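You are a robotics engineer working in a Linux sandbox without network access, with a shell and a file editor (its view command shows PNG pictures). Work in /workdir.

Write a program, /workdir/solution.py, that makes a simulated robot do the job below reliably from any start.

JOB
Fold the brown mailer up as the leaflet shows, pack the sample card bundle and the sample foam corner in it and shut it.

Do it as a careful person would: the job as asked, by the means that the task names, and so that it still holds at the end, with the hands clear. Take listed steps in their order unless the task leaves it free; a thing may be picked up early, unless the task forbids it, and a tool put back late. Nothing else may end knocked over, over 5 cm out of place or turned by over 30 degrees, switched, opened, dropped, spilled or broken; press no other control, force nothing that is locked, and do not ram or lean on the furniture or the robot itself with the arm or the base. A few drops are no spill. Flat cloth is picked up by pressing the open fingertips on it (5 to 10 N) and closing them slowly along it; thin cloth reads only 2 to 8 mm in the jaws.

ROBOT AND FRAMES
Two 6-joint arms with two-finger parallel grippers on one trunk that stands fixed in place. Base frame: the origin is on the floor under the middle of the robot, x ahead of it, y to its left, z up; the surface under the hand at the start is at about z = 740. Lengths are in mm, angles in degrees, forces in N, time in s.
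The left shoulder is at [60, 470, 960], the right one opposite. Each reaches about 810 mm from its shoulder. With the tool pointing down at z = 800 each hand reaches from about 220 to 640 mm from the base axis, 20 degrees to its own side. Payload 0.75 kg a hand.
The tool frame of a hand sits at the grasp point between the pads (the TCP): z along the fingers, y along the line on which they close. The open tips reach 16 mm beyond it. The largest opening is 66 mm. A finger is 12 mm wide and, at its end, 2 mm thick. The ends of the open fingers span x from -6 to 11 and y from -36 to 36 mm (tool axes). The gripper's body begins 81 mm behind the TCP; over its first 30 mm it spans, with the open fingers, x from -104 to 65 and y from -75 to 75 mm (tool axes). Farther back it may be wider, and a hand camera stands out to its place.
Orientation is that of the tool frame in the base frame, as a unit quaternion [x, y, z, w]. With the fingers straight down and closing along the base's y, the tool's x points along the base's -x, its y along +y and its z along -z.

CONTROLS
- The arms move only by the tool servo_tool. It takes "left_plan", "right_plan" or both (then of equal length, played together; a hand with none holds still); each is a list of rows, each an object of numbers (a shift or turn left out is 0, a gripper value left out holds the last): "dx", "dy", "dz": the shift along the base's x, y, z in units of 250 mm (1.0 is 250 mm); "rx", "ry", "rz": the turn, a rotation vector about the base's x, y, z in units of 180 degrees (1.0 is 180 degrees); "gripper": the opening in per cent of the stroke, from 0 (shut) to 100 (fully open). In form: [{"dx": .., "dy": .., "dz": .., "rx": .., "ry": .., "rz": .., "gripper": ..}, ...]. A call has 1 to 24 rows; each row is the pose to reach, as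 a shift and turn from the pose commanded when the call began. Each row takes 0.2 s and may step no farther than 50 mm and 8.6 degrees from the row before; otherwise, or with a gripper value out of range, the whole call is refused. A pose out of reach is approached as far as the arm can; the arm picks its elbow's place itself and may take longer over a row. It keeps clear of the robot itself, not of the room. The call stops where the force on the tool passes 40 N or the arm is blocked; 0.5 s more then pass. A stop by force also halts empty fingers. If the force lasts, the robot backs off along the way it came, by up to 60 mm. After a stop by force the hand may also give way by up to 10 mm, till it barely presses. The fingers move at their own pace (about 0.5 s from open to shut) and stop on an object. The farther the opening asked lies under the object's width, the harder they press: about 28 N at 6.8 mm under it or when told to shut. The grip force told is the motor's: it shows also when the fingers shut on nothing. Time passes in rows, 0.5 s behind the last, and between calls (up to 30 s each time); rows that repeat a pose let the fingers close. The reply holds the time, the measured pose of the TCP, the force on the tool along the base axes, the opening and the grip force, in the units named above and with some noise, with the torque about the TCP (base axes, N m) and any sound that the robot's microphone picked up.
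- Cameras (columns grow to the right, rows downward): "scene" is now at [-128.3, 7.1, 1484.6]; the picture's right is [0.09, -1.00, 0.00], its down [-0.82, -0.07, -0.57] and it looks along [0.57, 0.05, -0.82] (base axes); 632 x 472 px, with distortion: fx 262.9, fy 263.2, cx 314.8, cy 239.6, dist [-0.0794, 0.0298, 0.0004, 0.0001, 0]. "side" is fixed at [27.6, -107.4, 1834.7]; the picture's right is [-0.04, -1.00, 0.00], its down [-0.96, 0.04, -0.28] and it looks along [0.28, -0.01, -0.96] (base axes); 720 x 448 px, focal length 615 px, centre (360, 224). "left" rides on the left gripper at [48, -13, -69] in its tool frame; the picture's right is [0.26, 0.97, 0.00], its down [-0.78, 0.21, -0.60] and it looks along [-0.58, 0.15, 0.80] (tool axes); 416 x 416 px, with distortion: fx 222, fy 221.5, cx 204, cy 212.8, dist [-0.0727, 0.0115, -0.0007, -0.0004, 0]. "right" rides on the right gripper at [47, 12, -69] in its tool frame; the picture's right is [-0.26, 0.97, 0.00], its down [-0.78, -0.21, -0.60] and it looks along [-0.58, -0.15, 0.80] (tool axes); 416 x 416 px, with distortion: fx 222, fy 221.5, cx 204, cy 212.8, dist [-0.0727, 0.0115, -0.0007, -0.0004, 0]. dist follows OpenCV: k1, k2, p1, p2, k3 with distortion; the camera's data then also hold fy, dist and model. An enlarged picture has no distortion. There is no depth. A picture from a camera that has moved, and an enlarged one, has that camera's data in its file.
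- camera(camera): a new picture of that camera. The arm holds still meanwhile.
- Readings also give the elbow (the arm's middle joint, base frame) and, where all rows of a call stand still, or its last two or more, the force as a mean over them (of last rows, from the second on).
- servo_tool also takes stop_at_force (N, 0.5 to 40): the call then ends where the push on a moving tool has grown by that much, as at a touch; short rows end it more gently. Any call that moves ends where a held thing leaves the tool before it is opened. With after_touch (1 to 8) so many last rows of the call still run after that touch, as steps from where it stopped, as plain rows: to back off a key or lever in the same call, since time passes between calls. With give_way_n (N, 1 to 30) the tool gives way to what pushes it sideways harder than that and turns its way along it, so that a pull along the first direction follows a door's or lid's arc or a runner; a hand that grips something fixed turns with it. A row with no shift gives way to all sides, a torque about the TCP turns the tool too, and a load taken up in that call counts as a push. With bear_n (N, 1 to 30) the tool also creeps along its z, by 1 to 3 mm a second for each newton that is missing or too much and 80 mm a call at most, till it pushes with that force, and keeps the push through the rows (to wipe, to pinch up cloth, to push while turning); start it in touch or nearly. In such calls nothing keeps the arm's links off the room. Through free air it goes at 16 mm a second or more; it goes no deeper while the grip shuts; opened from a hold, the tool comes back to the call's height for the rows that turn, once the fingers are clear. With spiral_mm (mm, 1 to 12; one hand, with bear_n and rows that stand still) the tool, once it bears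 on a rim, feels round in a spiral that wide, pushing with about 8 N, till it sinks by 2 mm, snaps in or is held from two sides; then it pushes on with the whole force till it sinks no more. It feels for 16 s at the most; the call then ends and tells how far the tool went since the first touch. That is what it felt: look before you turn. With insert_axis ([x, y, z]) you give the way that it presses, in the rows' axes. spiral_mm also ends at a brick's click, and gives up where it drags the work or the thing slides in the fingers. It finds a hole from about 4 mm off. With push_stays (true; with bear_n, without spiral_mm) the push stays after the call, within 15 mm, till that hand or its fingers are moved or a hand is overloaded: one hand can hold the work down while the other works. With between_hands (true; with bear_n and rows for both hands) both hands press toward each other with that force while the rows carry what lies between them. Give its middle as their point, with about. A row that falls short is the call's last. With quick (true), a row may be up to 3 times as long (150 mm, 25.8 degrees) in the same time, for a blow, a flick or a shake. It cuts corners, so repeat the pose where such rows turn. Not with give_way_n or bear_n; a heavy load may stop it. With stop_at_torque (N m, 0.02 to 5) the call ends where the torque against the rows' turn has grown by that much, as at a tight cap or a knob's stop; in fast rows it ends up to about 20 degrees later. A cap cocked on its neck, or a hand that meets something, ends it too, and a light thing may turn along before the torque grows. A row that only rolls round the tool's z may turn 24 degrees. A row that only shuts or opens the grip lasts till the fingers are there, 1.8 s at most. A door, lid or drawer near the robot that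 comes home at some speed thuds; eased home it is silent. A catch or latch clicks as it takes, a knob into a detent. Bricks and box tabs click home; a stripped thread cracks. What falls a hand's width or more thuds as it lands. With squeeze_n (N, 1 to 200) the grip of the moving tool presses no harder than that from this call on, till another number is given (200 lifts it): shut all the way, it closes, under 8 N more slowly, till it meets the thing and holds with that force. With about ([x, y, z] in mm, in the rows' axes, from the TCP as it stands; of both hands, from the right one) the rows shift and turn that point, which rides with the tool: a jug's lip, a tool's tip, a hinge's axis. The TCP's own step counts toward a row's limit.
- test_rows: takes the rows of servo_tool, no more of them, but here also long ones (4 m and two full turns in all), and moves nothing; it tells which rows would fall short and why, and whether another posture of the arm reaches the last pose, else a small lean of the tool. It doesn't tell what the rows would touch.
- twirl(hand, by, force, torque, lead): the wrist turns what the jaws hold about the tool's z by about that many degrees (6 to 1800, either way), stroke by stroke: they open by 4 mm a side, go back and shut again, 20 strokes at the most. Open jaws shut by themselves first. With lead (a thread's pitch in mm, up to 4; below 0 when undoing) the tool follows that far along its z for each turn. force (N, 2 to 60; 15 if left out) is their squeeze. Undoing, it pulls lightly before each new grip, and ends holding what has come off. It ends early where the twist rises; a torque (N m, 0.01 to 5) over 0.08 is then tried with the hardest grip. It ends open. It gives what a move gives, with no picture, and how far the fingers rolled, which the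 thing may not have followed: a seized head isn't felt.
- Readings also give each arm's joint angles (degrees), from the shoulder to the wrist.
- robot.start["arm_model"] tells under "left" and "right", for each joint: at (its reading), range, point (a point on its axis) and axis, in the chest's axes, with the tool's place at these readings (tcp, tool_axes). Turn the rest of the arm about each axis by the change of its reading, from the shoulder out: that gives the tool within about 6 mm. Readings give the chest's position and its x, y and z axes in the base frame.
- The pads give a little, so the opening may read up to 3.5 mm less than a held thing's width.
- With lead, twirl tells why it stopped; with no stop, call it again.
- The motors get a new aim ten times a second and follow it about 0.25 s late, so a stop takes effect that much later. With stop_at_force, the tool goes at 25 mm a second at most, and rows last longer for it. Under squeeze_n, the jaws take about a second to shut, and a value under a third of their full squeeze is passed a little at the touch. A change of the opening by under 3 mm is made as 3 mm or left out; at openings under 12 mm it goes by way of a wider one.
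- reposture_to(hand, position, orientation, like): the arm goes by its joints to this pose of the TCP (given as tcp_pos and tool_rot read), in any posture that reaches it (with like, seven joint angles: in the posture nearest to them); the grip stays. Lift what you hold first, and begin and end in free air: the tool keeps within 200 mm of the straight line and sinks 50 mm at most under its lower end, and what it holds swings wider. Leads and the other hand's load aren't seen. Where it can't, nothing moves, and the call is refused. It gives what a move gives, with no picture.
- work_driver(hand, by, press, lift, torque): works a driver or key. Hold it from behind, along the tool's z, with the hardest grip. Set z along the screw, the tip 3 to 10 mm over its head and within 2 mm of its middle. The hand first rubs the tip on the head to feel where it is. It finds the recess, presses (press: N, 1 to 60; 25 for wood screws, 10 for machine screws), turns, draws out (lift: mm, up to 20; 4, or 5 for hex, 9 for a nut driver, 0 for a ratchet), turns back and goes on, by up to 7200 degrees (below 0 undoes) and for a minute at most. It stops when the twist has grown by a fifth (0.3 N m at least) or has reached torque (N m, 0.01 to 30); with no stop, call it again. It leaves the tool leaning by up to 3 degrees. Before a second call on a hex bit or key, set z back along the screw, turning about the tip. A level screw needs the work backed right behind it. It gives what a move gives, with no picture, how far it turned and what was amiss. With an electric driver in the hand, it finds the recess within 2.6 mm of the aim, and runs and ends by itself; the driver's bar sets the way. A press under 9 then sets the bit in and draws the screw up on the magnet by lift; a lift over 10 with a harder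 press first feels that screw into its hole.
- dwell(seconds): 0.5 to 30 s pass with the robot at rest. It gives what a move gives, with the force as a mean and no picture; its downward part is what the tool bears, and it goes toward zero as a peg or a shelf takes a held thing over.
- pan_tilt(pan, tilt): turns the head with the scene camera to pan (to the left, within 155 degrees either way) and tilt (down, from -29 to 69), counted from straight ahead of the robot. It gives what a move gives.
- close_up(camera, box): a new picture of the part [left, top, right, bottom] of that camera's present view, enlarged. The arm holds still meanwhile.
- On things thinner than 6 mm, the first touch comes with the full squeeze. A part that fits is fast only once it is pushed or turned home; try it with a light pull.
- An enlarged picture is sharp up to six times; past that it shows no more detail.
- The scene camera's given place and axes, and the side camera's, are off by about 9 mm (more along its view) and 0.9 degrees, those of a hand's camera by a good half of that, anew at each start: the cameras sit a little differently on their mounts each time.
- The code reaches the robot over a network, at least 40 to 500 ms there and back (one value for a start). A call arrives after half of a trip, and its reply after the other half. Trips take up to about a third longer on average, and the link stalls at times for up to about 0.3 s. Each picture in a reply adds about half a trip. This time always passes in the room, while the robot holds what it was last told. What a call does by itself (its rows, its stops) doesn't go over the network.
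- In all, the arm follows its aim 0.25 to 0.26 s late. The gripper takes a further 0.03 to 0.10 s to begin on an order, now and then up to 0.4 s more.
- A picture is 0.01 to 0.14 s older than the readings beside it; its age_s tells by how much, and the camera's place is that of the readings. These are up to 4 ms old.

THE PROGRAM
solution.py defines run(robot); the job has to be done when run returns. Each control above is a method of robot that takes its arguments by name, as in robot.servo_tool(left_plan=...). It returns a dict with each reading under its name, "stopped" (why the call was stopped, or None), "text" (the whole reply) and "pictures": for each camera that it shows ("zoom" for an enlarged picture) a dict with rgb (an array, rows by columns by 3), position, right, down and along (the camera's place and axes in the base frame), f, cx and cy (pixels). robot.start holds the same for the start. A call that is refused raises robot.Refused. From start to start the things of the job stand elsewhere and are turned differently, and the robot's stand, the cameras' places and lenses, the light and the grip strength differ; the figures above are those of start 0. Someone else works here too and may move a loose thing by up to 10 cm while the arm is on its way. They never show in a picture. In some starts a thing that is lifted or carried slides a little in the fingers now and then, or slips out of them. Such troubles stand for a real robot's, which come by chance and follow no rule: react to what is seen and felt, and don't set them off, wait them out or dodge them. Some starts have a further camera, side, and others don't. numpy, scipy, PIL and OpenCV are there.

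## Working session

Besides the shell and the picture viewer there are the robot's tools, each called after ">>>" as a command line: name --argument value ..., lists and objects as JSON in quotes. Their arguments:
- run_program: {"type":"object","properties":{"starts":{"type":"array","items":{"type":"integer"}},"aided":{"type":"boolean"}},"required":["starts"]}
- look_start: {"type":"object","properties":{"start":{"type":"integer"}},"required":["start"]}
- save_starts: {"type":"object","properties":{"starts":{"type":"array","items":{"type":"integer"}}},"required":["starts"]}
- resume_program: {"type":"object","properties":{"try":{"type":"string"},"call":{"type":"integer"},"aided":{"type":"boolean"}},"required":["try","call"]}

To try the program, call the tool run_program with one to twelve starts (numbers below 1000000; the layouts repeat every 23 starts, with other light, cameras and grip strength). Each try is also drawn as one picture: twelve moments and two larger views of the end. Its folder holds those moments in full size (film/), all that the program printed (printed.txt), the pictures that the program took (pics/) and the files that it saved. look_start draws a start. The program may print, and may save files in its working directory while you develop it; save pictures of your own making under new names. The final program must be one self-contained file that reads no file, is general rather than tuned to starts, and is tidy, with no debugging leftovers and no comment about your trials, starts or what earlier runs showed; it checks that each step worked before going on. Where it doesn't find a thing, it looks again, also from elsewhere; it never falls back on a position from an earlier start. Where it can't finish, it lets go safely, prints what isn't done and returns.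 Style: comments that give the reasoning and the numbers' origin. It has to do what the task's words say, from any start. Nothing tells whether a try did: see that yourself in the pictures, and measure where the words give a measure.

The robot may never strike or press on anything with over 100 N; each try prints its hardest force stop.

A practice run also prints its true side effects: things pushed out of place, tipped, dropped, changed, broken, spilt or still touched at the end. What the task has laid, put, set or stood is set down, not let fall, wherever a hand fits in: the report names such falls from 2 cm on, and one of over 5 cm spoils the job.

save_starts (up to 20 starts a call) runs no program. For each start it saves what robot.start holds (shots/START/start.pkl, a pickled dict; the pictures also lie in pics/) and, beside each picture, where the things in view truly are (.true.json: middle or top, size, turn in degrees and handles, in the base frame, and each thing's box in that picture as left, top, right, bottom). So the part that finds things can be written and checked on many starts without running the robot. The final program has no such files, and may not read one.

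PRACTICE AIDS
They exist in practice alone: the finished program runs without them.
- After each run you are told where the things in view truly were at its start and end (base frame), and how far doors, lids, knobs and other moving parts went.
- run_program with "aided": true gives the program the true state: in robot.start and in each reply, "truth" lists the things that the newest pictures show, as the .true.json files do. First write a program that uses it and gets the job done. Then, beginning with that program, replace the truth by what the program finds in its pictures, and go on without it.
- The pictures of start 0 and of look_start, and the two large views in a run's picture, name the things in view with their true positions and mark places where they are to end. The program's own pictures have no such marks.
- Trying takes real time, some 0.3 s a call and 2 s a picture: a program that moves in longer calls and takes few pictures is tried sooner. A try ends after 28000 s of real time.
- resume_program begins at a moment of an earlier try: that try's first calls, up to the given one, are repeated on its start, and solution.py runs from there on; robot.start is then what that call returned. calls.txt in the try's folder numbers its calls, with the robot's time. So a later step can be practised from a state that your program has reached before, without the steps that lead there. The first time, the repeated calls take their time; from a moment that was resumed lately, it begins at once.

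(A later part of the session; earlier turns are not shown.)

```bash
                if self.mailer.folds['left wing'] > 6:
                    self.turn_wing('left', -14, 0)
                self.raise_side('left')
                self.mailer = self.mailer.but({'left outer': 32})
            self.roll_side('left')
            # Up between the walls and out past the lid.
            self.shift('right', [4, 0, 14], step=6, free=False)
            self.shift('right', [25, -15, 75])
            self.shift('right', [60, -40, 20])

        self.lock_side('left', roll)

    def pack_both(self):
        self.place(self.for_box)
        self.make_room(self.pack('card bundle', self.for_box))
        self.lift_off('left')
        self.pack('foam corner', self.for_box)
        self.lift_off('right')

    def survey_lid(self, expected):
        """Measures the lid, its flap and its wings by their silhouettes; returns the scene camera's view.

        From the front a leaning lid looks like a folded flap, so the right hand's camera adds a view from the side.
        A wing that is folded far enough shows in neither, and keeps its expected angle unless it is seen to stand out.
        """
        front = self.look(expected)
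        self.swing(right=self.way([265, -10, 300], aim([-0.15, 0, -1], [1, 0, 0]), OPEN))
        side = self.hand_view('right')
        side = View(side.data, white_balance(side)).at(side.position, side.axes)
        self.rest('right')
        self.mailer = fit_lid([front, side], self.mailer)
        self.say('lid', *[self.mailer.folds[name] for name in carried('lid')])
        return front

    def crease_lid(self):
        """Does whatever is still to do until the lid stands upright with its wings and its flap folded in."""
        def upright():
            self.hold_edge('left', -10, 18)
            self.open_lid('right')

        def wing(hand):
            self.hold_wall(OTHER[hand], -20, 20)
            # Turned to 110 degrees, a wing springs back to 58, where the pinch can take it up.
            if self.mailer.folds[f'{hand} wing'] < 48 and not self.turn_wing(hand, 110, 58):
                return False
            pinched = self.pinch_wing(hand)
            if pinched and hand == 'left':           # the pinch steadies the lid for its flap
                self.touch('left', Way(*self.arm['left'].pose(), 0, -7 * UP))
                self.let_go('right')
                self.fold_flap('right')
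                self.rest('right')
            self.release_wing(hand)
            return pinched

        for _ in range(8):
            folds = self.mailer.folds
            # A wing short of a right angle would come down on the side wall instead of inside it.
            if folds['lid'] > 20:
                act, expected = upright, {}
            elif folds['right wing'] < 85:
                act, expected = functools.partial(wing, 'right'), {'right wing': 95}
            elif folds['left wing'] < 85 or folds['flap'] < 48:
                act, expected = functools.partial(wing, 'left'), {'left wing': 102}
            else:
                return
            self.survey_lid(expected if self.attempt(act, self.for_box) else {})
        raise Failed('the wings and the flap do not stay folded')

    def fold_wings(self):
        self.survey_lid({'left wing': 0, 'right wing': 0})
        self.crease_lid()

    def is_flush(self, view):
        """Shut, the top is one evenly lit plane right up to the front wall.

        The flap of a lid that is 6 mm ajar shows as a strip half as bright as the top.
        """
        top = [[(X, Y, 66) for X in range(-70, 71, 2)] for Y in range(-51, 47, 2)]
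        # A high percentile of each row passes over the print.
        rows = np.percentile(sample(view.bright, view.project(self.mailer.world(top))), 80, axis=1)
        self.say('flush?', rows.min() / rows.max())
        return rows.min() > 0.8 * rows.max()

    def shut(self):
        """Shuts the lid until it is seen to stay flush, with flap and wings inside, after the hands have left."""
        def tuck():
            self.hold_edge('left', -10, 18)
            self.shut_lid('right')

        tucked = False
        for _ in range(5):
            if tucked:                               # the flap is inside, so a push on the lid is all that is missing
                self.attempt(lambda: self.hold('right', (10, -30, 66), aim([-0.2, 0, -1], [1, 0, 0]), 14))
            else:
                self.crease_lid()
                self.attempt(tuck, self.for_box)
            view = self.survey_lid({'flap': 90})
            folds = self.mailer.folds
            tucked = folds['lid'] > 66 and min(folds[name] for name in carried('lid')[1:]) > 70
            if tucked and folds['lid'] > 84 and self.is_flush(view):
                return
        raise Failed('the lid is not shut')

    def steps(self):
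        return [('cal', 'finding the mailer', self.prepare),
                ('space', 'making room', self.make_space),
                ('back', 'raising the back wall', self.raise_back_wall),
                ('front', 'raising the front wall', self.raise_front_wall),
                ('ears', 'folding the ears in', self.fold_ears),
                ('right', 'locking the right wall', self.lock_right_side),
                ('left', 'locking the left wall', self.lock_left_side),
                ('packed', 'packing the card bundle and the foam corner', self.pack_both),
                ('wings', 'folding the wings and the flap in', self.fold_wings),
                ('shut', 'shutting the lid', self.shut)]

    def back_off(self):
        """Lets go by undoing the last moves, which also puts back what a hand carries, and takes the hands away."""
        self.patience = np.inf
        with contextlib.suppress(Failed, self.robot.Refused):
            self.retreat()
            self.clear()


def run(robot):
    job = Job(robot)
    steps = job.steps()
    for number, (_, _, step) in enumerate(steps):
        try:
            step()
        except Exception as reason:                  # whatever went wrong, the hands must not stay on the work
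            job.back_off()
            print(f'Stopped: {reason}. Not done:', ', '.join(title for _, title, _ in steps[number:]) + '.')
            return
    print('The mailer is folded, packed and shut.')
E
cat >> dev/devjob.py <<'E'

_take=Arms.take
def devtake(j,r): j.reply=r; return _take(j,r)
Arms.take=devtake
_init=Arms.__init__
def devinit(j,robot): _init(j,robot); j.reply=robot.start
Arms.__init__=devinit
Cell.mailer_view=lambda j,m:j.close_up(np.vstack(m.outlines()))
Hands.wait=lambda j,s:j.take(j.robot.dwell(seconds=s))
E
sed -i "s/if hasattr(j.arm\[h\],'mount')/if getattr(j.arm[h],'mount',None)/; s/if hasattr(a,'mount')/if getattr(a,'mount',None)/" dev/devjob.py
python3 dev/build.py /tmp/new.py; awk 'length>120{print FILENAME": "FNR": "length}' /tmp/new.py
cat > dev/astdiff.py <<'E'
import ast,glob,re,sys,difflib
def load(d):
    s='\n'.join(open(f).read() for f in sorted(glob.glob(d+'/*.py')))
    s=''.join(l for l in s.splitlines(True) if not re.match(r'\s*self\.(note|foot|say)\(',l))
    t=ast.parse(s); out={}
    for n in ast.walk(t):
        if isinstance(n,(ast.FunctionDef,ast.ClassDef,ast.Module)) and ast.get_docstring(n): n.body=n.body[1:] or [ast.Pass()]
    def add(body):
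        for n in body:
            if isinstance(n,ast.ClassDef): 
                for m in n.body:
                    if isinstance(m,ast.FunctionDef): out[(n.name+'.' if m.name=='__init__' else '')+m.name]=ast.unparse(m)
            elif isinstance(n,ast.FunctionDef): out[n.name]=ast.unparse(n)
            else: out[ast.unparse(n).split('=')[0]]=ast.unparse(n)
    add(t.body); return out
a,b=load(sys.argv[1]),load('/workdir/src')
for k in list(a)+[k for k in b if k not in a]:
    if a.get(k)!=b.get(k):
        print('##',k)
        if k in a and k in b:
            for l in difflib.unified_diff(a[k].split('\n'),b[k].split('\n'),n=0,lineterm=''):
                if l[:2] not in('--','++','@@'): print(l[0],l[1:].strip())
        else: print('   only in','old' if k in a else 'new')
E
python3 dev/astdiff.py /tmp/src_115 > /tmp/diff.txt; wc /tmp/diff.txt; head -c 29000 /tmp/diff.txt
```

```text
2329 lines
  641  5603 37780 /tmp/diff.txt
## yawed
- return rot([0, 0, 1], degrees)
+ return rot(UP, degrees)
## wrap
- def wrap(degrees, period=360):
- return (degrees + period / 2) % period - period / 2
+ def wrap(angle, period=360):
+ return (angle + period / 2) % period - period / 2
## make_panels
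- panels[name] = dict(parent=parent, crease=np.array([*crease, BOARD / 2]), axis=np.cross([*outward, 0], [0, 0, 1.0]), outline=np.array(outline, float), cut=cut)
+ panels[name] = dict(parent=parent, crease=np.array([*crease, BOARD / 2]), axis=np.cross([*outward, 0], UP), outline=np.array(outline, float), cut=cut)
+ 
+ def add_side(hand, name, parent, x, outline, cut):
+ s = SIDE[hand]
+ add(f'{hand} {name}', parent, (s * x, 0), (s, 0), [(s * a, b) for a, b in outline], cut)
- for hand, s in SIDE.items():
- 
- def add_side(name, parent, x, outline, cut):
- add(f'{hand} {name}', parent, (s * x, 0), (s, 0), [(s * a, b) for a, b in outline], cut)
- add_side('outer', 'base', 93.2, [(93.2, -58), (156.3, -58), (156.3, 58), (93.2, 58)], [0, 2])
- add_side('top', f'{hand} outer', 156.3, [(156.3, -54), (163.1, -54), (163.1, 54), (156.3, 54)], [])
- add_side('inner', f'{hand} top', 163.1, [(163.1, -54)] + [(225.4, y) for y in (-51, -42, -18, 18, 42, 51)] + [(163.1, 54)], [0, 1, 3, 5, 6])
+ for hand in HANDS:
+ add_side(hand, 'outer', 'base', 93.2, [(93.2, -58), (156.3, -58), (156.3, 58), (93.2, 58)], [0, 2])
+ add_side(hand, 'top', f'{hand} outer', 156.3, [(156.3, -54), (163.1, -54), (163.1, 54), (156.3, 54)], [])
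+ add_side(hand, 'inner', f'{hand} top', 163.1, [(163.1, -54)] + [(225.4, y) for y in (-51, -42, -18, 18, 42, 51)] + [(163.1, 54)], [0, 1, 3, 5, 6])
- add_side(f'{wall} ear', wall, 90, [(90, t * 59.5), (143, t * 59.5), (143, t * 101), (118, t * 115), (90, t * 117)], range(4))
- add_side('wing', 'lid', 82, [(82, 121.5), (100, 126), (116, 136), (129, 151), (137, 168), (137, 203), (82, 223)], range(6))
+ add_side(hand, f'{wall} ear', wall, 90, [(90, t * 59.5), (143, t * 59.5), (143, t * 101), (118, t * 115), (90, t * 117)], range(4))
+ add_side(hand, 'wing', 'lid', 82, [(82, 121.5), (100, 126), (116, 136), (129, 151), (137, 168), (137, 203), (82, 223)], range(6))
## boxed
- return all((self.folds[f'{hand} top'] + self.folds[f'{hand} inner'] > 160 for hand in HANDS))
+ return all(map(self.rolled, HANDS))
## View.__init__
- self.robot = cv2.dilate(cv2.morphologyEx(dark.astype(np.uint8), cv2.MORPH_OPEN, kernel), kernel).astype(np.float32)
+ wide = cv2.morphologyEx(dark.astype(np.uint8), cv2.MORPH_OPEN, kernel)
+ self.robot = cv2.dilate(wide, kernel).astype(np.float32)
## make_edges
+ outward = (sense * along[1], -sense * along[0], 0)
- rows.append([number, *a + part * (b - a), BOARD / 2, sense * along[1], -sense * along[0], 0, i in panel['cut']])
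+ rows.append([number, *a + part * (b - a), BOARD / 2, *outward, i in panel['cut']])
## first_hit
- a = PANELS[name]['outline']
- b = np.roll(a, -1, 0)
- crossing = ((a[:, 1] > y) != (b[:, 1] > y)) & (x < a[:, 0] + (y - a[:, 1]) * (b[:, 0] - a[:, 0]) / (b[:, 1] - a[:, 1] + 1e-09))
+ (ax, ay), (bx, by) = (PANELS[name]['outline'].T, np.roll(PANELS[name]['outline'], -1, 0).T)
+ crossing = ((ay > y) != (by > y)) & (x < ax + (y - ay) * (bx - ax) / (by - ay + 1e-09))
## seen_edges
- aside = across @ view.axes[:, :2].T
- visible = view.inside(pixels) & ((front == EDGE_PANEL) | (depth > -3)) & (np.abs((ray * normal).sum(1)) > 0.06)
- behind = first_hit(mailer, view.position, points + 5 * aside)[0]
- chosen = np.flatnonzero(visible & (np.linalg.norm(along, axis=1) > 0.05))
+ unhidden, edge_on = ((front == EDGE_PANEL) | (depth > -BOARD), np.abs((ray * normal).sum(1)) <= 0.06)
+ chosen = np.flatnonzero(view.inside(pixels) & unhidden & ~edge_on & (np.linalg.norm(along, axis=1) > 0.05))
+ behind = first_hit(mailer, view.position, points + 5 * across @ view.axes[:, :2].T)[0]
## find_outline
- best = (np.minimum(fall, 0.25) * (1 - 0.3 * np.abs(steps) / reach) + 0.1 * fall).argmax(1).clip(2, len(steps) - 3)
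+ merit = np.minimum(fall, 0.25) * (1 - 0.3 * np.abs(steps) / reach) + 0.1 * fall
+ best = merit.argmax(1).clip(2, len(steps) - 3)
## contrast
- return cv2.GaussianBlur(np.dstack([(dx * dx).mean(2), (dx * dy).mean(2), (dy * dy).mean(2)]), (0, 0), 1.0 * scale)
+ return cv2.GaussianBlur(np.dstack([(dx * dx).mean(2), (dx * dy).mean(2), (dy * dy).mean(2)]), (0, 0), scale)
## edge_support
- support = np.minimum(sharp / 0.06, 1) + outline * np.clip((inner - outer) / 0.12, 0, 1) - 0.5 * (1 + outline) - (inner < 0.04)
- return float(support @ (sample(view.robot, pixels)[:, 0] < 0.1))
+ support = np.minimum(sharp / 0.06, 1) - 0.5 + outline * (np.clip((inner - outer) / 0.12, 0, 1) - 0.5)
+ return float((support - (inner < 0.04)) @ (sample(view.robot, pixels)[:, 0] < 0.1))
## Arm.__init__
+ self.mount = None
- self.wanted, self.command, self.heading = (self.q, self.q, np.zeros(6))
- self.opening, self.push, self.synced = (OPEN, np.zeros(3), False)
+ self.wanted, self.command = (self.q, self.q)
+ self.heading = np.zeros(6)
+ self.synced = False
+ self.opening, self.push = (OPEN, np.zeros(3))
## load
- def load(self, thing):
+ def load(self, thing, station):
- margin, beside, grip = max(((self.haul(thing, *stop, LEAN, 14)[0], *stop) for stop in stops), key=lambda option: option[0])
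+ margin, beside, grip = max(((self.haul(thing, *stop, LEAN)[0], *stop) for stop in stops), key=lambda option: option[0])
- self.drag(Mailer(self.mailer.x, self.mailer.y + 60 * np.sign(self.mailer.y - thing.middle[1]), self.mailer.yaw))
+ box = self.mailer
+ self.drag(Mailer(box.x, box.y + 60 * np.sign(box.y - thing.middle[1]), box.yaw))
- self.park(thing, self.free_spots(thing, self.for_box.world([[x, y, 0] for x in (-230, 0, 230) for y in (-60, 60)])))
+ self.park(thing, station.world([[x, y, 0] for x in (-230, 0, 230) for y in (-60, 60)]))
- self.carry(name, high[:1]) and self.set_down(beside, grip, LEAN, OPEN)
+ if self.carry(name, high[:1]):
+ self.set_down(beside, grip, LEAN, OPEN)
## learn
- causes, surprise = (self.lag_causes(self.q, self.heading), self.q - self.command - self.lag(self.q, self.heading))
+ causes = self.lag_causes(self.q, self.heading)
+ surprise = self.q - self.command - self.lag(self.q, self.heading)
## push_lost
- hard = np.linalg.norm(self.push) > 18
- return hard and self.force @ -self.push < 0.3 * self.push @ self.push and (np.linalg.norm(self.pose()[0] - self.pose(self.wanted)[0]) < 12)
+ hard, slack = (np.linalg.norm(self.push) > 18, self.force @ -self.push < 0.3 * self.push @ self.push)
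+ return hard and slack and (np.linalg.norm(self.pose()[0] - self.pose(self.wanted)[0]) < 12)
## Arms.__init__
- self.reply, self.clicks, self.stopped = (robot.start, 0, '')
+ self.clicks = 0
+ self.stopped = ''
## take
- self.reply = reply
## reposture
- self.take(self.robot.reposture_to(hand=hand, position=(p + TABLE).tolist(), like=np.insert(np.degrees(command), 2, 0).tolist(), orientation=Rotation.from_matrix(R).as_quat().tolist()))
+ self.take(self.robot.reposture_to(hand=hand, position=(p + TABLE).tolist(), orientation=Rotation.from_matrix(R).as_quat().tolist(), like=np.insert(np.degrees(command), 2, 0).tolist()))
- arm.command, arm.wanted, arm.push, arm.trim, arm.synced, arm.trail = (command, q, np.zeros(3), np.zeros(3), True, [])
+ arm.command, arm.wanted, arm.synced = (command, q, True)
+ arm.push, arm.trim, arm.trail = (np.zeros(3), np.zeros(3), [])
## play
- for arm.command, opening in path[:count]:
- arm.opening = arm.opening if opening is None else opening
+ for command, opening in path[:count]:
+ arm.command, arm.opening = (command, arm.opening if opening is None else opening)
## move
- q, heading, push, run = (arm.wanted, arm.heading, arm.push, np.zeros(6))
+ q, heading, push, travel = (arm.wanted, arm.heading, arm.push, np.zeros(6))
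- run = np.where(run * change >= 0, run, 0) + change
+ travel = np.where(travel * change >= 0, travel, 0) + change
- ends[hand] = (q, heading, push, run)
+ ends[hand] = (q, heading, push, travel)
- for hand, (q, heading, push, run) in ends.items():
+ for hand, (q, heading, push, travel) in ends.items():
- arm.learn(np.abs(run) > np.radians(0.7))
+ arm.learn(np.abs(travel) > np.radians(0.7))
## retreat
- here = np.argmin([np.linalg.norm(arm.pose(q + arm.lag(q, 0))[0] - arm.pose()[0]) for q, _ in arm.trail])
+ places = np.array([arm.pose(q + arm.lag(q, 0))[0] for q, _ in arm.trail])
+ here = np.linalg.norm(places - arm.pose()[0], axis=1).argmin()
## search_mailer
- evidence[xs < 215] = 0
- best = (-np.inf, None)
+ evidence[xs < DECK_X + 30] = 0
+ best, rim = ((-np.inf, None), np.ones((9, 9), np.uint8))
- weights = 2.0 * shape - cv2.dilate(shape, np.ones((9, 9), np.uint8))
+ weights = 2.0 * shape - cv2.dilate(shape, rim)
- weights = (weights - cv2.erode(shape, np.ones((9, 9), np.uint8))) * (toward_lid < 60)
+ weights = (weights - cv2.erode(shape, rim)) * (toward_lid < 60)
- _, score, _, (column, row) = cv2.minMaxLoc(cv2.matchTemplate(evidence, weights.astype(np.float32), cv2.TM_CCORR))
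+ scores = cv2.matchTemplate(evidence, weights.astype(np.float32), cv2.TM_CCORR)
+ _, score, _, (column, row) = cv2.minMaxLoc(scores)
## fit_lid
- return agreed - 2 * sum((abs(mailer.folds[name] - box.folds[name]) for name in ('flap', 'left wing', 'right wing')))
+ return agreed - 2 * sum((abs(mailer.folds[name] - box.folds[name]) for name in carried('lid')[1:]))
## depth_in
- outline = np.asarray(outline, np.float32)
- return np.array([cv2.pointPolygonTest(outline, (float(x), float(y)), True) for x, y in np.atleast_2d(points)[:, :2]])
+ outline, points = (np.asarray(outline, np.float32), np.atleast_2d(points)[:, :2])
+ return np.array([cv2.pointPolygonTest(outline, (float(x), float(y)), True) for x, y in points])
## HAND_CORNERS 
- HAND_CORNERS = np.array([(x, y, z) for box in HAND_BOXES for x in box[:, 0] for y in box[:, 1] for z in box[:, 2]])
+ HAND_CORNERS = np.array([corner for box in HAND_BOXES for corner in itertools.product(*box.T)])
## Room.__init__
- white = (cv2.erode(bare, np.ones((9, 9))) > 0) & (np.abs(brown - 0.035) < 0.06) & (robot < 0.5) & (xs > 250)[:, None]
- self.table, self.leaflet = (origin + cell * table, origin + cell * hull_of(white, 250))
+ white = (cv2.erode(bare, np.ones((9, 9))) > 0) & (np.abs(brown - 0.035) < 0.06) & (robot < 0.5)
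+ self.table, self.leaflet = (origin + cell * table, origin + cell * hull_of(white & (xs > 250)[:, None], 250))
## misfit
- wrong = (outside > 5) & (outside < 45) & (table > leaflet) & (view.brown > 0.09) | (inside > 5) & (view.brown < 0.5 * TABLE_TINT)
- return (wrong & (view.robot < 0.1)).sum() / (10 * scale) ** 2
+ extra = (outside > 5) & (outside < 45) & (table > leaflet) & (view.brown > 0.09)
+ missing = (inside > 5) & (view.brown < 0.5 * TABLE_TINT)
+ return ((extra | missing) & (view.robot < 0.1)).sum() / (10 * scale) ** 2
## clearance
- return min(self.off_leaflet(corners), (corners - [185, 0, 93])[:, ::2].max(1).min())
+ return min(self.off_leaflet(corners), (corners[:, ::2] - [DECK_X, DECK_Z]).max(1).min())
## match_thing
- xs, ys = (near[k] + cell * np.arange(-int(reach[k] / cell) - half, int(reach[k] / cell) + half + 1) for k in (0, 1))
- colours = cv2.GaussianBlur(view.rgb, (0, 0), max(0.3, 0.4 * cell * view.data['f'] / np.linalg.norm(view.position - [*near[:2], top])))
- image = table_map(view, colours, xs, ys, top)
+ counts = [int(r / cell) + half for r in reach]
+ xs, ys = (middle + cell * np.arange(-count, count + 1) for middle, count in zip(near, counts))
+ scale = view.data['f'] / np.linalg.norm(view.position - [*near[:2], top])
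+ image = table_map(view, cv2.GaussianBlur(view.rgb, (0, 0), max(0.3, 0.4 * cell * scale)), xs, ys, top)
+ best = Thing(name, *near[:2], 0, 0.0)
- return Thing(name, *near[:2], 0, 0.0)
+ return best
- best = Thing(name, *near[:2], 0, 0.0)
- for shade, shifts in ((0.55, (0 * foot, foot)), (1, (0 * foot,))):
+ for shade, shifts in ((0.55, (0, foot)), (1, (0,))):
- scores = cv2.matchTemplate(image, looks(cv2.GaussianBlur(drawing.astype(np.float32), (0, 0), 0.8)), cv2.TM_CCOEFF_NORMED)
+ drawing = looks(cv2.GaussianBlur(drawing.astype(np.float32), (0, 0), 0.8))
+ scores = cv2.matchTemplate(image, drawing, cv2.TM_CCOEFF_NORMED)
## Cell.__init__
- self.mailer = None
+ self.mailer = self.room = None
## close_up
- box = [int(v) for v in (*middle - half, *middle + half)]
- return View(self.robot.close_up(camera='scene', box=box)['pictures']['zoom'], self.gains).moved(self.scene_error)
+ reply = self.robot.close_up(camera='scene', box=[int(v) for v in (*middle - half, *middle + half)])
+ return View(reply['pictures']['zoom'], self.gains).moved(self.scene_error)
## mailer_view
   only in old
## fit_mailer
- def fit_mailer(self, view, guess, folds=None, slack=10.0):
+ def fit_mailer(view, guess, folds=None, slack=10.0):
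- scale = view.data['f'] / np.linalg.norm(view.position - guess.world([0, 0, 0]))
- reaches = [max(4, round(slack * scale * k)) for k in (2, 2, 1.2, 0.7)] + [4, 4]
- x, _, count, share = fit_outline(lambda x: (view, changed(x)), [slack, slack, slack / 3, *folds.values()], reaches)
- return (changed(x), count, share)
+ reaches = [max(4, round(slack * view.scale(guess) * k)) for k in (2, 2, 1.2, 0.7)] + [4, 4]
+ return changed(fit_outline(lambda x: (view, changed(x)), [slack, slack, slack / 3, *folds.values()], reaches)[0])
## find_blank
- view = self.mailer_view(guess)
- blank = self.fit_mailer(view, guess)[0]
- _, _, count, share = self.fit_camera(view, blank)
+ view = self.close_up(np.vstack(guess.outlines()))
+ blank = fit_mailer(view, guess)
+ _, _, count, share = fit_scene_camera(view, blank)
## fit_camera
   only in old
## survey_poses
- def survey_poses(self, hand, blank):
+ @staticmethod
+ def survey_poses(hand, blank):
+ place, along = (np.array([48, -13 * s, -69]), unit([-0.58, 0.15 * s, 0.8]))
- target = np.array([min(blank.x + 40, 390), blank.y + s * 50, 0])
- p = target - R @ (distance * unit([-0.58, 0.15 * s, 0.8]) + [48, -13 * s, -69])
+ p = [min(blank.x + 40, 390), blank.y + s * 50, 0] - R @ (place + distance * along)
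## survey
- arm, fixes, corners = (self.arm[hand], [], [])
+ arm, fixes, corners, mount = (self.arm[hand], [], [], None)
## calibrate
- for arm in self.arm.values():
- arm.errors = np.zeros(18)
- if again is None or np.hypot(again.x - blank.x, again.y - blank.y) > 2 or abs(wrap(again.yaw - blank.yaw)) > 1 or (min((len(s[0]) for s in surveys.values())) < 5):
+ if again is None or not again.near(blank, 2, 1) or min((len(fixes) for fixes, *_ in surveys.values())) < 5:
- sizes = np.r_[np.radians([1, 1, 1, 2.5, 2.5, 2.5]), [4] * 3, np.radians([0.3] * 3), [4] * 3, np.radians([0.35] * 3)]
+ sizes = np.r_[np.radians([1] * 3 + [2.5] * 3), [4] * 3, np.radians([0.3] * 3), [4] * 3, np.radians([0.35] * 3)]
- position = pivot + x[36:39] + Q @ (seen.position - pivot)
- out.append(weight @ np.r_[p + R @ mount.position - position, turn_between(Q @ seen.axes, R @ mount.axes)])
+ shift = p + R @ mount.position - (pivot + x[36:39] + Q @ (seen.position - pivot))
+ out.append(weight @ np.r_[shift, turn_between(Q @ seen.axes, R @ mount.axes)])
- change = self.fit_camera(view, self.mailer)[0]
- self.scene_error = np.r_[self.scene_error[:3] + change[:3], turn_between(np.eye(3), spin(change[3:]) @ spin(self.scene_error[3:]))]
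+ self.scene_error = fit_scene_camera(view, self.mailer)[0]
## prepare
- self.gains = white_balance(self.scene())
- if not any((self.calibrate() for _ in range(3))):
- raise Failed('the flat mailer was not found')
- self.room = Room(self.scene(), self.mailer)
+ pan, tilt = self.robot.start['head pan, tilt']
+ for turn in (0, 0, 12, -12):
+ if turn:
+ self.robot.pan_tilt(pan=pan + turn, tilt=tilt)
+ self.overview = self.picture('scene')
+ self.gains = white_balance(self.overview)
+ if self.calibrate():
+ self.room = Room(self.scene(), self.mailer)
+ return
+ raise Failed('the flat mailer was not found')
## look
- view = self.close_up(np.vstack(self.mailer.outlines() + guess.outlines() + [guess.world([[-130, -100, 0], [130, -100, 0]])]))
+ margin = guess.world([[-130, -100, 0], [130, -100, 0]])
+ view = self.close_up(np.vstack(self.mailer.outlines() + guess.outlines() + [margin]))
- if np.hypot(found.x - guess.x, found.y - guess.y) < 20 and abs(wrap(found.yaw - guess.yaw)) < 10:
+ if found.near(guess, 20, 10):
- mailer = self.fit_mailer(view, found, loose, 6)[0]
+ mailer = fit_mailer(view, found, loose, 6)
- unchanged = mailer.but({other: before[other] for other in carried(name)})
- bases = [mailer] + [unchanged] * any((unchanged.folds[other] != mailer.folds[other] for other in carried(name)[1:]))
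- mailer = max((base.but({name: float(angle)}) for base in bases for angle in range(-50 if 'ear' in name else -4, 131, 4)), key=lambda m: edge_support(view, tensor, m, name))
- self.mailer = self.fit_mailer(view, mailer, loose | dict.fromkeys(measure, 3), 4)[0]
+ bases, unchanged = ([mailer], mailer.but({other: before[other] for other in carried(name)}))
+ if any((unchanged.folds[other] != mailer.folds[other] for other in carried(name)[1:])):
+ bases.append(unchanged)
+ angles = range(-50 if 'ear' in name else -4, 131, 4)
+ mailer = max((base.but({name: float(angle)}) for base in bases for angle in angles), key=lambda m: edge_support(view, tensor, m, name))
+ self.mailer = fit_mailer(view, mailer, loose | dict.fromkeys(measure, 3), 4)
## wait
   only in old
## hold
- point, back = (np.array([*point, 6.0][:3]), -R[:, 2])
- self.swing(**{hand: self.way(point + 50 * back + 75 * UP, R, 0)})
+ point = np.array([*point, 2 * BOARD][:3])
+ self.swing(**{hand: self.way(point - 50 * R[:, 2] + 75 * UP, R, 0)})
## confirm
- self.mailer = search_mailer(self.close_up(before.world([[x, y, 0] for x in (-260, 260) for y in (-130, 300)])), before, range(-24, 25, 4), 120)
- if self.mailer.off(before) > 18:
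+ view = self.close_up(before.world([[x, y, 0] for x in (-260, 260) for y in (-130, 300)]))
+ found = search_mailer(view, before, range(-24, 25, 4), 120)
+ if found.off(before) > 18:
+ self.mailer = found
- self.mailer = before
## handles
- folds, ends, options = (self.mailer.folds, (self.mailer, goal), {})
+ folds, ends, options = (self.mailer.folds, (self.mailer, goal), [])
+ spots = ((30, 15, []), (70, 15, [f'{hand} front ear', f'{hand} back ear']), (125, -15, [f'{hand} outer']), (125, 35, [f'{hand} outer']), (195, 0, [f'{hand} outer', f'{hand} inner']), (115, 85, ['back']), (60, 88, ['back']), (55, 170, ['back']))
- choices = [((s * x, y, 5), R) for x, y, creases in ((30, 15, []), (70, 15, [f'{hand} front ear', f'{hand} back ear']), (125, -15, [f'{hand} outer']), (125, 35, [f'{hand} outer']), (195, 0, [f'{hand} outer', f'{hand} inner']), (115, 85, ['back']), (60, 88, ['back']), (55, 170, ['back'])) if all((abs(folds[name]) < 8 for name in creases)) for R in leaning]
- if folds[f'{hand} inner'] + folds[f'{hand} top'] > 160:
+ choices = [((s * x, y, 5), R) for x, y, creases in spots if all((abs(folds[name]) < 8 for name in creases)) for R in leaning]
+ if self.mailer.rolled(hand):
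- options[hand] = [(self.comfort(hand, [self.handle_way(m, *choice, -10) for m in ends], ends), choice) for choice in choices]
+ options.append([(self.comfort(hand, [self.handle_way(m, *choice, -10) for m in ends], ends), choice) for choice in choices])
- return [choice for _, choice in max(itertools.product(*options.values()), key=merit)]
+ return [choice for _, choice in max(itertools.product(*options), key=merit)]
## place
- if self.mailer.off(goal) < within:
+ now = self.mailer
+ if now.off(goal) < within:
- if self.mailer.off(goal) < 20 and self.mailer.off(target) < 20:
- target = Mailer(goal.x + (target.x - self.mailer.x) / 2, goal.y + (target.y - self.mailer.y) / 2, goal.yaw)
+ if now.off(goal) < 20 and now.off(target) < 20:
+ target = Mailer(goal.x + (target.x - now.x) / 2, goal.y + (target.y - now.y) / 2, goal.yaw)
## grip_at
- return self.way(crease - inset * outward + lift * UP, R, opening, finger(R, -outward, width or opening), -force * UP)
+ tip = finger(R, -outward, width or opening)
+ return self.way(crease - inset * outward + lift * UP, R, opening, tip, -force * UP)
## land
+ arm = self.arm[hand]
- R = self.arm[hand].pose()[1]
- return [self.where(hand, finger(R, self.mailer.axes @ inward * s, OPEN)) for s in (1, -1)]
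+ return [self.where(hand, finger(arm.pose()[1], self.mailer.axes @ inward * s, OPEN)) for s in (1, -1)]
- self.arm[hand].trim = self.arm[hand].trim + self.mailer.axes @ inward * miss
+ arm.trim = arm.trim + self.mailer.axes @ inward * miss
## side_way
   only in old
## raise_side
+ s = SIDE[hand]
+ R = aim([-s * np.tan(np.radians(44)), 0.08, -1], [0, 1, 0])
- return self.side_way(hand, HALF_X + radius * np.cos(np.radians(angle)), radius * np.sin(np.radians(angle)), 44, opening, True, Y=0)
+ a = np.radians(angle)
+ point = [s * (HALF_X + radius * np.cos(a)), 0, radius * np.sin(a)]
+ return self.way(point, R, opening, finger(R, [s, 0, 0], opening))
- self.touch(hand, *part, step=6)
+ self.touch(hand, *part)
## roll_side
- start, over = ((max(u + 14, 200), min(z - 18, 76), 1), ((160, 85, 3), (107, 92, 7), (90, 88, 15), (74, 81, 24)))
+ start = (max(u + 14, 200), min(z - 18, 76), 1)
+ over = ((160, 85, 3), (107, 92, 7), (90, 88, 15), (74, 81, 24))
## seat_side
- if self.arm[hand].width > 9:
- self.wait(1)
+ if self.arm[hand].width > 3 * BOARD:
+ self.take(self.robot.dwell(seconds=1))
## hook_lid
- a, height = (np.radians(angle), lift + 0.25 * min(self.mailer.folds['left wing'], 22) * (angle == 0) + 1.5 * (angle > 0))
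+ height = lift + (BOARD / 2 if angle else 0.25 * min(self.mailer.folds['left wing'], 22))
+ a = np.radians(angle)
- return self.way([X, HALF_Y + 122 * np.cos(a), height + 122 * np.sin(a)], R, 40, finger(R, [-1, 0, 0], 40))
+ point = [X, HALF_Y + 122 * np.cos(a), height + 122 * np.sin(a)]
+ return self.way(point, R, 40, finger(R, [-1, 0, 0], 40))
## fold_back
- def at(angle, radius, back, X=-56, force=0):
+ def at(angle, radius, toward_wrist, X=-56, force=0):
- return self.way([X, HALF_Y + radius * np.cos(a), 1.5 + radius * np.sin(a)], aim(-np.array(back), -UP), 0, push=force * np.array([0, -np.sin(a), np.cos(a)]))
+ point = [X, HALF_Y + radius * np.cos(a), BOARD / 2 + radius * np.sin(a)]
+ push = force * np.array([0, -np.sin(a), np.cos(a)])
+ return self.way(point, aim(-np.array(toward_wrist), -UP), 0, push=push)
## raise_front
- self.touch(hand, *[grip(-1, w, inset=3, force=10) for w in (58, 50, 40, 30, 20, 12)])
+ self.touch(hand, *[grip(-1, opening, inset=3, force=10) for opening in (58, 50, 40, 30, 20, 12)])
## overfold_front
- return self.way([35 * s, -HALF_Y - radius * np.cos(a), 1.5 + radius * np.sin(a)], R, 0, push=force * np.array([0, np.sin(a), np.cos(a)]))
+ point = [35 * s, -HALF_Y - radius * np.cos(a), BOARD / 2 + radius * np.sin(a)]
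+ return self.way(point, R, 0, push=force * np.array([0, np.sin(a), np.cos(a)]))
## sweep_front_ear
- R = aim([0, np.interp(angle, [45, 95, 115], [0.14, 0, -0.15]), -1], [s * np.cos(roll), np.sin(roll), 0])
- return self.way([s * (90 + radius * np.cos(a)), radius * np.sin(a) - HALF_Y, z], R, opening, finger(R, -ahead, opening))
+ lean = np.interp(angle, [45, 95, 115], [0.14, 0, -0.15])
+ R = aim([0, lean, -1], [s * np.cos(roll), np.sin(roll), 0])
+ point = [s * (90 + radius * np.cos(a)), radius * np.sin(a) - HALF_Y, z]
+ return self.way(point, R, opening, finger(R, -ahead, opening))
- self.touch(hand, *[at(a) for a in (-30, 0, 30, 60, 90, 112)], step=7, turn=7)
+ self.touch(hand, *[at(angle) for angle in (-30, 0, 30, 60, 90, 112)], step=7, turn=7)
## pinch_front_ear
- return self.way([s * (90 + radius * np.cos(a)), radius * np.sin(a) - HALF_Y, z], R, opening, finger(R, [0, 1, 0], opening))
+ point = [s * (90 + radius * np.cos(a)), radius * np.sin(a) - HALF_Y, z]
+ return self.way(point, R, opening, finger(R, [0, 1, 0], opening))
## fold_back_ear
- s = SIDE[hand]
+ s, ear = (SIDE[hand], f'{hand} back ear')
- lean = np.interp(angle, [90, 160], [0, 1])
- R = aim([-s * (0.8 - 0.45 * lean), 0.12 * lean, -1], [s, 0, 0])
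- return self.way(self.mailer.but({f'{hand} back ear': angle}).on(f'{hand} back ear', s * (90 + radius), HALF_Y + up) + lift * UP, R, 0)
+ point = self.mailer.but({ear: angle}).on(ear, s * (90 + radius), HALF_Y + up)
+ late = np.interp(angle, [90, 160], [0, 1])
+ return self.way(point + lift * UP, aim([-s * (0.8 - 0.45 * late), 0.12 * late, -1], [s, 0, 0]), 0)
- def point(X, Y, z):
+ def beside(X, Y, z):
- self.swing(**{hand: point(230, 92, 110)})
- self.go(hand, point(175, 92, 14))
- self.touch(hand, point(134, 90, 10), step=10)
- self.touch(hand, *[at(a, 44, 12) for a in (0, 25, 50)])
- self.touch(hand, *[at(a) for a in (75, 100, 125)])
+ self.swing(**{hand: beside(230, 92, 110)})
+ self.go(hand, beside(175, 92, 14))
+ self.touch(hand, beside(134, 90, 10), step=10)
+ self.touch(hand, *[at(angle, 44, 12) for angle in (0, 25, 50)])
+ self.touch(hand, *[at(angle) for angle in (75, 100, 125)])
## clamp_ear
- self.touch(hand, at(now, 0), at(now, 0), at(now, 0), steady=True)
+ self.touch(hand, *[at(now, 0)] * 3, steady=True)
## hold_wall
- s = SIDE[hand]
- self.hold(hand, (s * 75, Y, 65), flank(hand), force)
+ self.hold(hand, (SIDE[hand] * 75, Y, 65), flank(hand), force)
## turn_wing
- self.touch(hand, *[at(now + part * (to - now), 0, lid * (1 - part)) for part in np.linspace(0, 1, 9)[1:]], turn=6)
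+ parts = np.linspace(0, 1, 9)[1:]
+ self.touch(hand, *[at(now + part * (to - now), 0, lid * (1 - part)) for part in parts], turn=6)
## wing_way
- return self.way([s * (82 + radius * np.cos(a) + out), HALF_Y - radius * np.sin(a), 108 + lift], R, opening, finger(R, [0, -1, 0], opening))
+ point = [s * (82 + radius * np.cos(a) + out), HALF_Y - radius * np.sin(a), 108 + lift]
+ return self.way(point, R, opening, finger(R, [0, -1, 0], opening))
## pinch_wing
- 
- def at(*place):
- return self.wing_way(hand, *place)
+ at = functools.partial(self.wing_way, hand)
## release_wing
- 
- def at(*place):
- return self.wing_way(hand, *place)
+ at = functools.partial(self.wing_way, hand)
## lid_spot
- @staticmethod
- return np.array([SIDE[hand] * 15, HALF_Y - 109.5 * np.sin(a) - reach * np.sin(b) + 1.5 * np.cos(b), 64.4 + 109.5 * np.cos(a) + reach * np.cos(b) + 1.5 * np.sin(b)])
+ return np.array([SIDE[hand] * 15, HALF_Y - 109.5 * np.sin(a) - reach * np.sin(b) + BOARD / 2 * np.cos(b), 64.4 + 109.5 * np.cos(a) + reach * np.cos(b) + BOARD / 2 * np.sin(b)])
## fold_flap
- return self.lid_way(hand, self.lid_spot(hand, 3, flap, reach), lean, 0)
+ return self.lid_way(hand, lid_spot(hand, 3, flap, reach), lean, 0)
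## open_lid
- edge = self.lid_spot(hand, lid, self.mailer.folds['flap'], 58)
+ edge = lid_spot(hand, lid, self.mailer.folds['flap'], 58)
## shut_lid
- 
- def spot(*place):
- return self.lid_spot(hand, *place)
- 
- def at(*place):
- return self.lid_way(hand, *place)
+ spot, at = (functools.partial(lid_spot, hand), functools.partial(self.lid_way, hand))
## find
- for aside in (0, 1):
- view = self.close_up(np.array([[x, y, 0] for x in (220, 700) for y in (-520, 520)]))
- thing = find_thing(view, name, np.array([450, 0, 0]), (230, 540))
- view = self.close_up(thing.middle + [[-90, -90, 0], [90, 90, 0], [-90, 90, 0], [90, -90, 0]])
- thing = find_thing(view, name, thing.middle, (21, 21))
- if thing.match > SURE:
- return thing
- self.swing(**{hand: Way(REST[hand] + [-40, -130 * SIDE[hand], 60], DOWN) for hand in HANDS})
- self.rest(*HANDS)
- return None
+ return next((thing for thing in self.glances(name) if thing.match > SURE), None)
## grip_way
- def grip_way(self, thing, grip, lean, lift, opening=None, push=(0, 0, 0)):
+ @staticmethod
+ def grip_way(thing, grip, lean, lift, opening=None, push=(0, 0, 0)):
## haul
- def haul(self, thing, goal, grip, lean, lift):
- hand, turn, options = (PACKING[thing.name][0], wrap(goal.yaw - thing.yaw), [])
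- for turn in (turn, turn - 360 * np.sign(turn)):
- for delay in (1, 2.5):
- count = int(max(abs(turn) / 8, np.linalg.norm(goal.middle - thing.middle) / 30, 2))
- ways = [self.grip_way(Thing(thing.name, *(thing.middle + part * (goal.middle - thing.middle))[:2], thing.yaw + turn * part ** delay), grip, lean, lift) for part in np.linspace(0, 1, count + 1)]
- options.append((self.comfort(hand, [self.grip_way(thing, grip, lean, 0)] + ways) - abs(turn) / 60 - delay / 2, ways))
+ def haul(self, thing, goal, grip, lean):
+ hand, shift, options = (PACKING[thing.name][0], goal.middle - thing.middle, [])
+ short = wrap(goal.yaw - thing.yaw)
+ for turn, delay in itertools.product((short, short - 360 * np.sign(short)), (1, 2.5)):
+ count = int(max(abs(turn) / 8, np.linalg.norm(shift) / 30, 2))
+ places = [Thing(thing.name, *(thing.middle + part * shift)[:2], thing.yaw + turn * part ** delay) for part in np.linspace(0, 1, count + 1)]
+ ways = [self.grip_way(place, grip, lean, 14) for place in places]
+ margin = self.comfort(hand, [self.grip_way(thing, grip, lean, 0)] + ways)
+ options.append((margin - abs(turn) / 60 - delay / 2, ways))
## pick
- opening = min(OPEN, width + 22)
- self.settle(hand, self.grip_way(thing, grip, lean, 22, opening), 1.2)
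+ self.settle(hand, self.grip_way(
```

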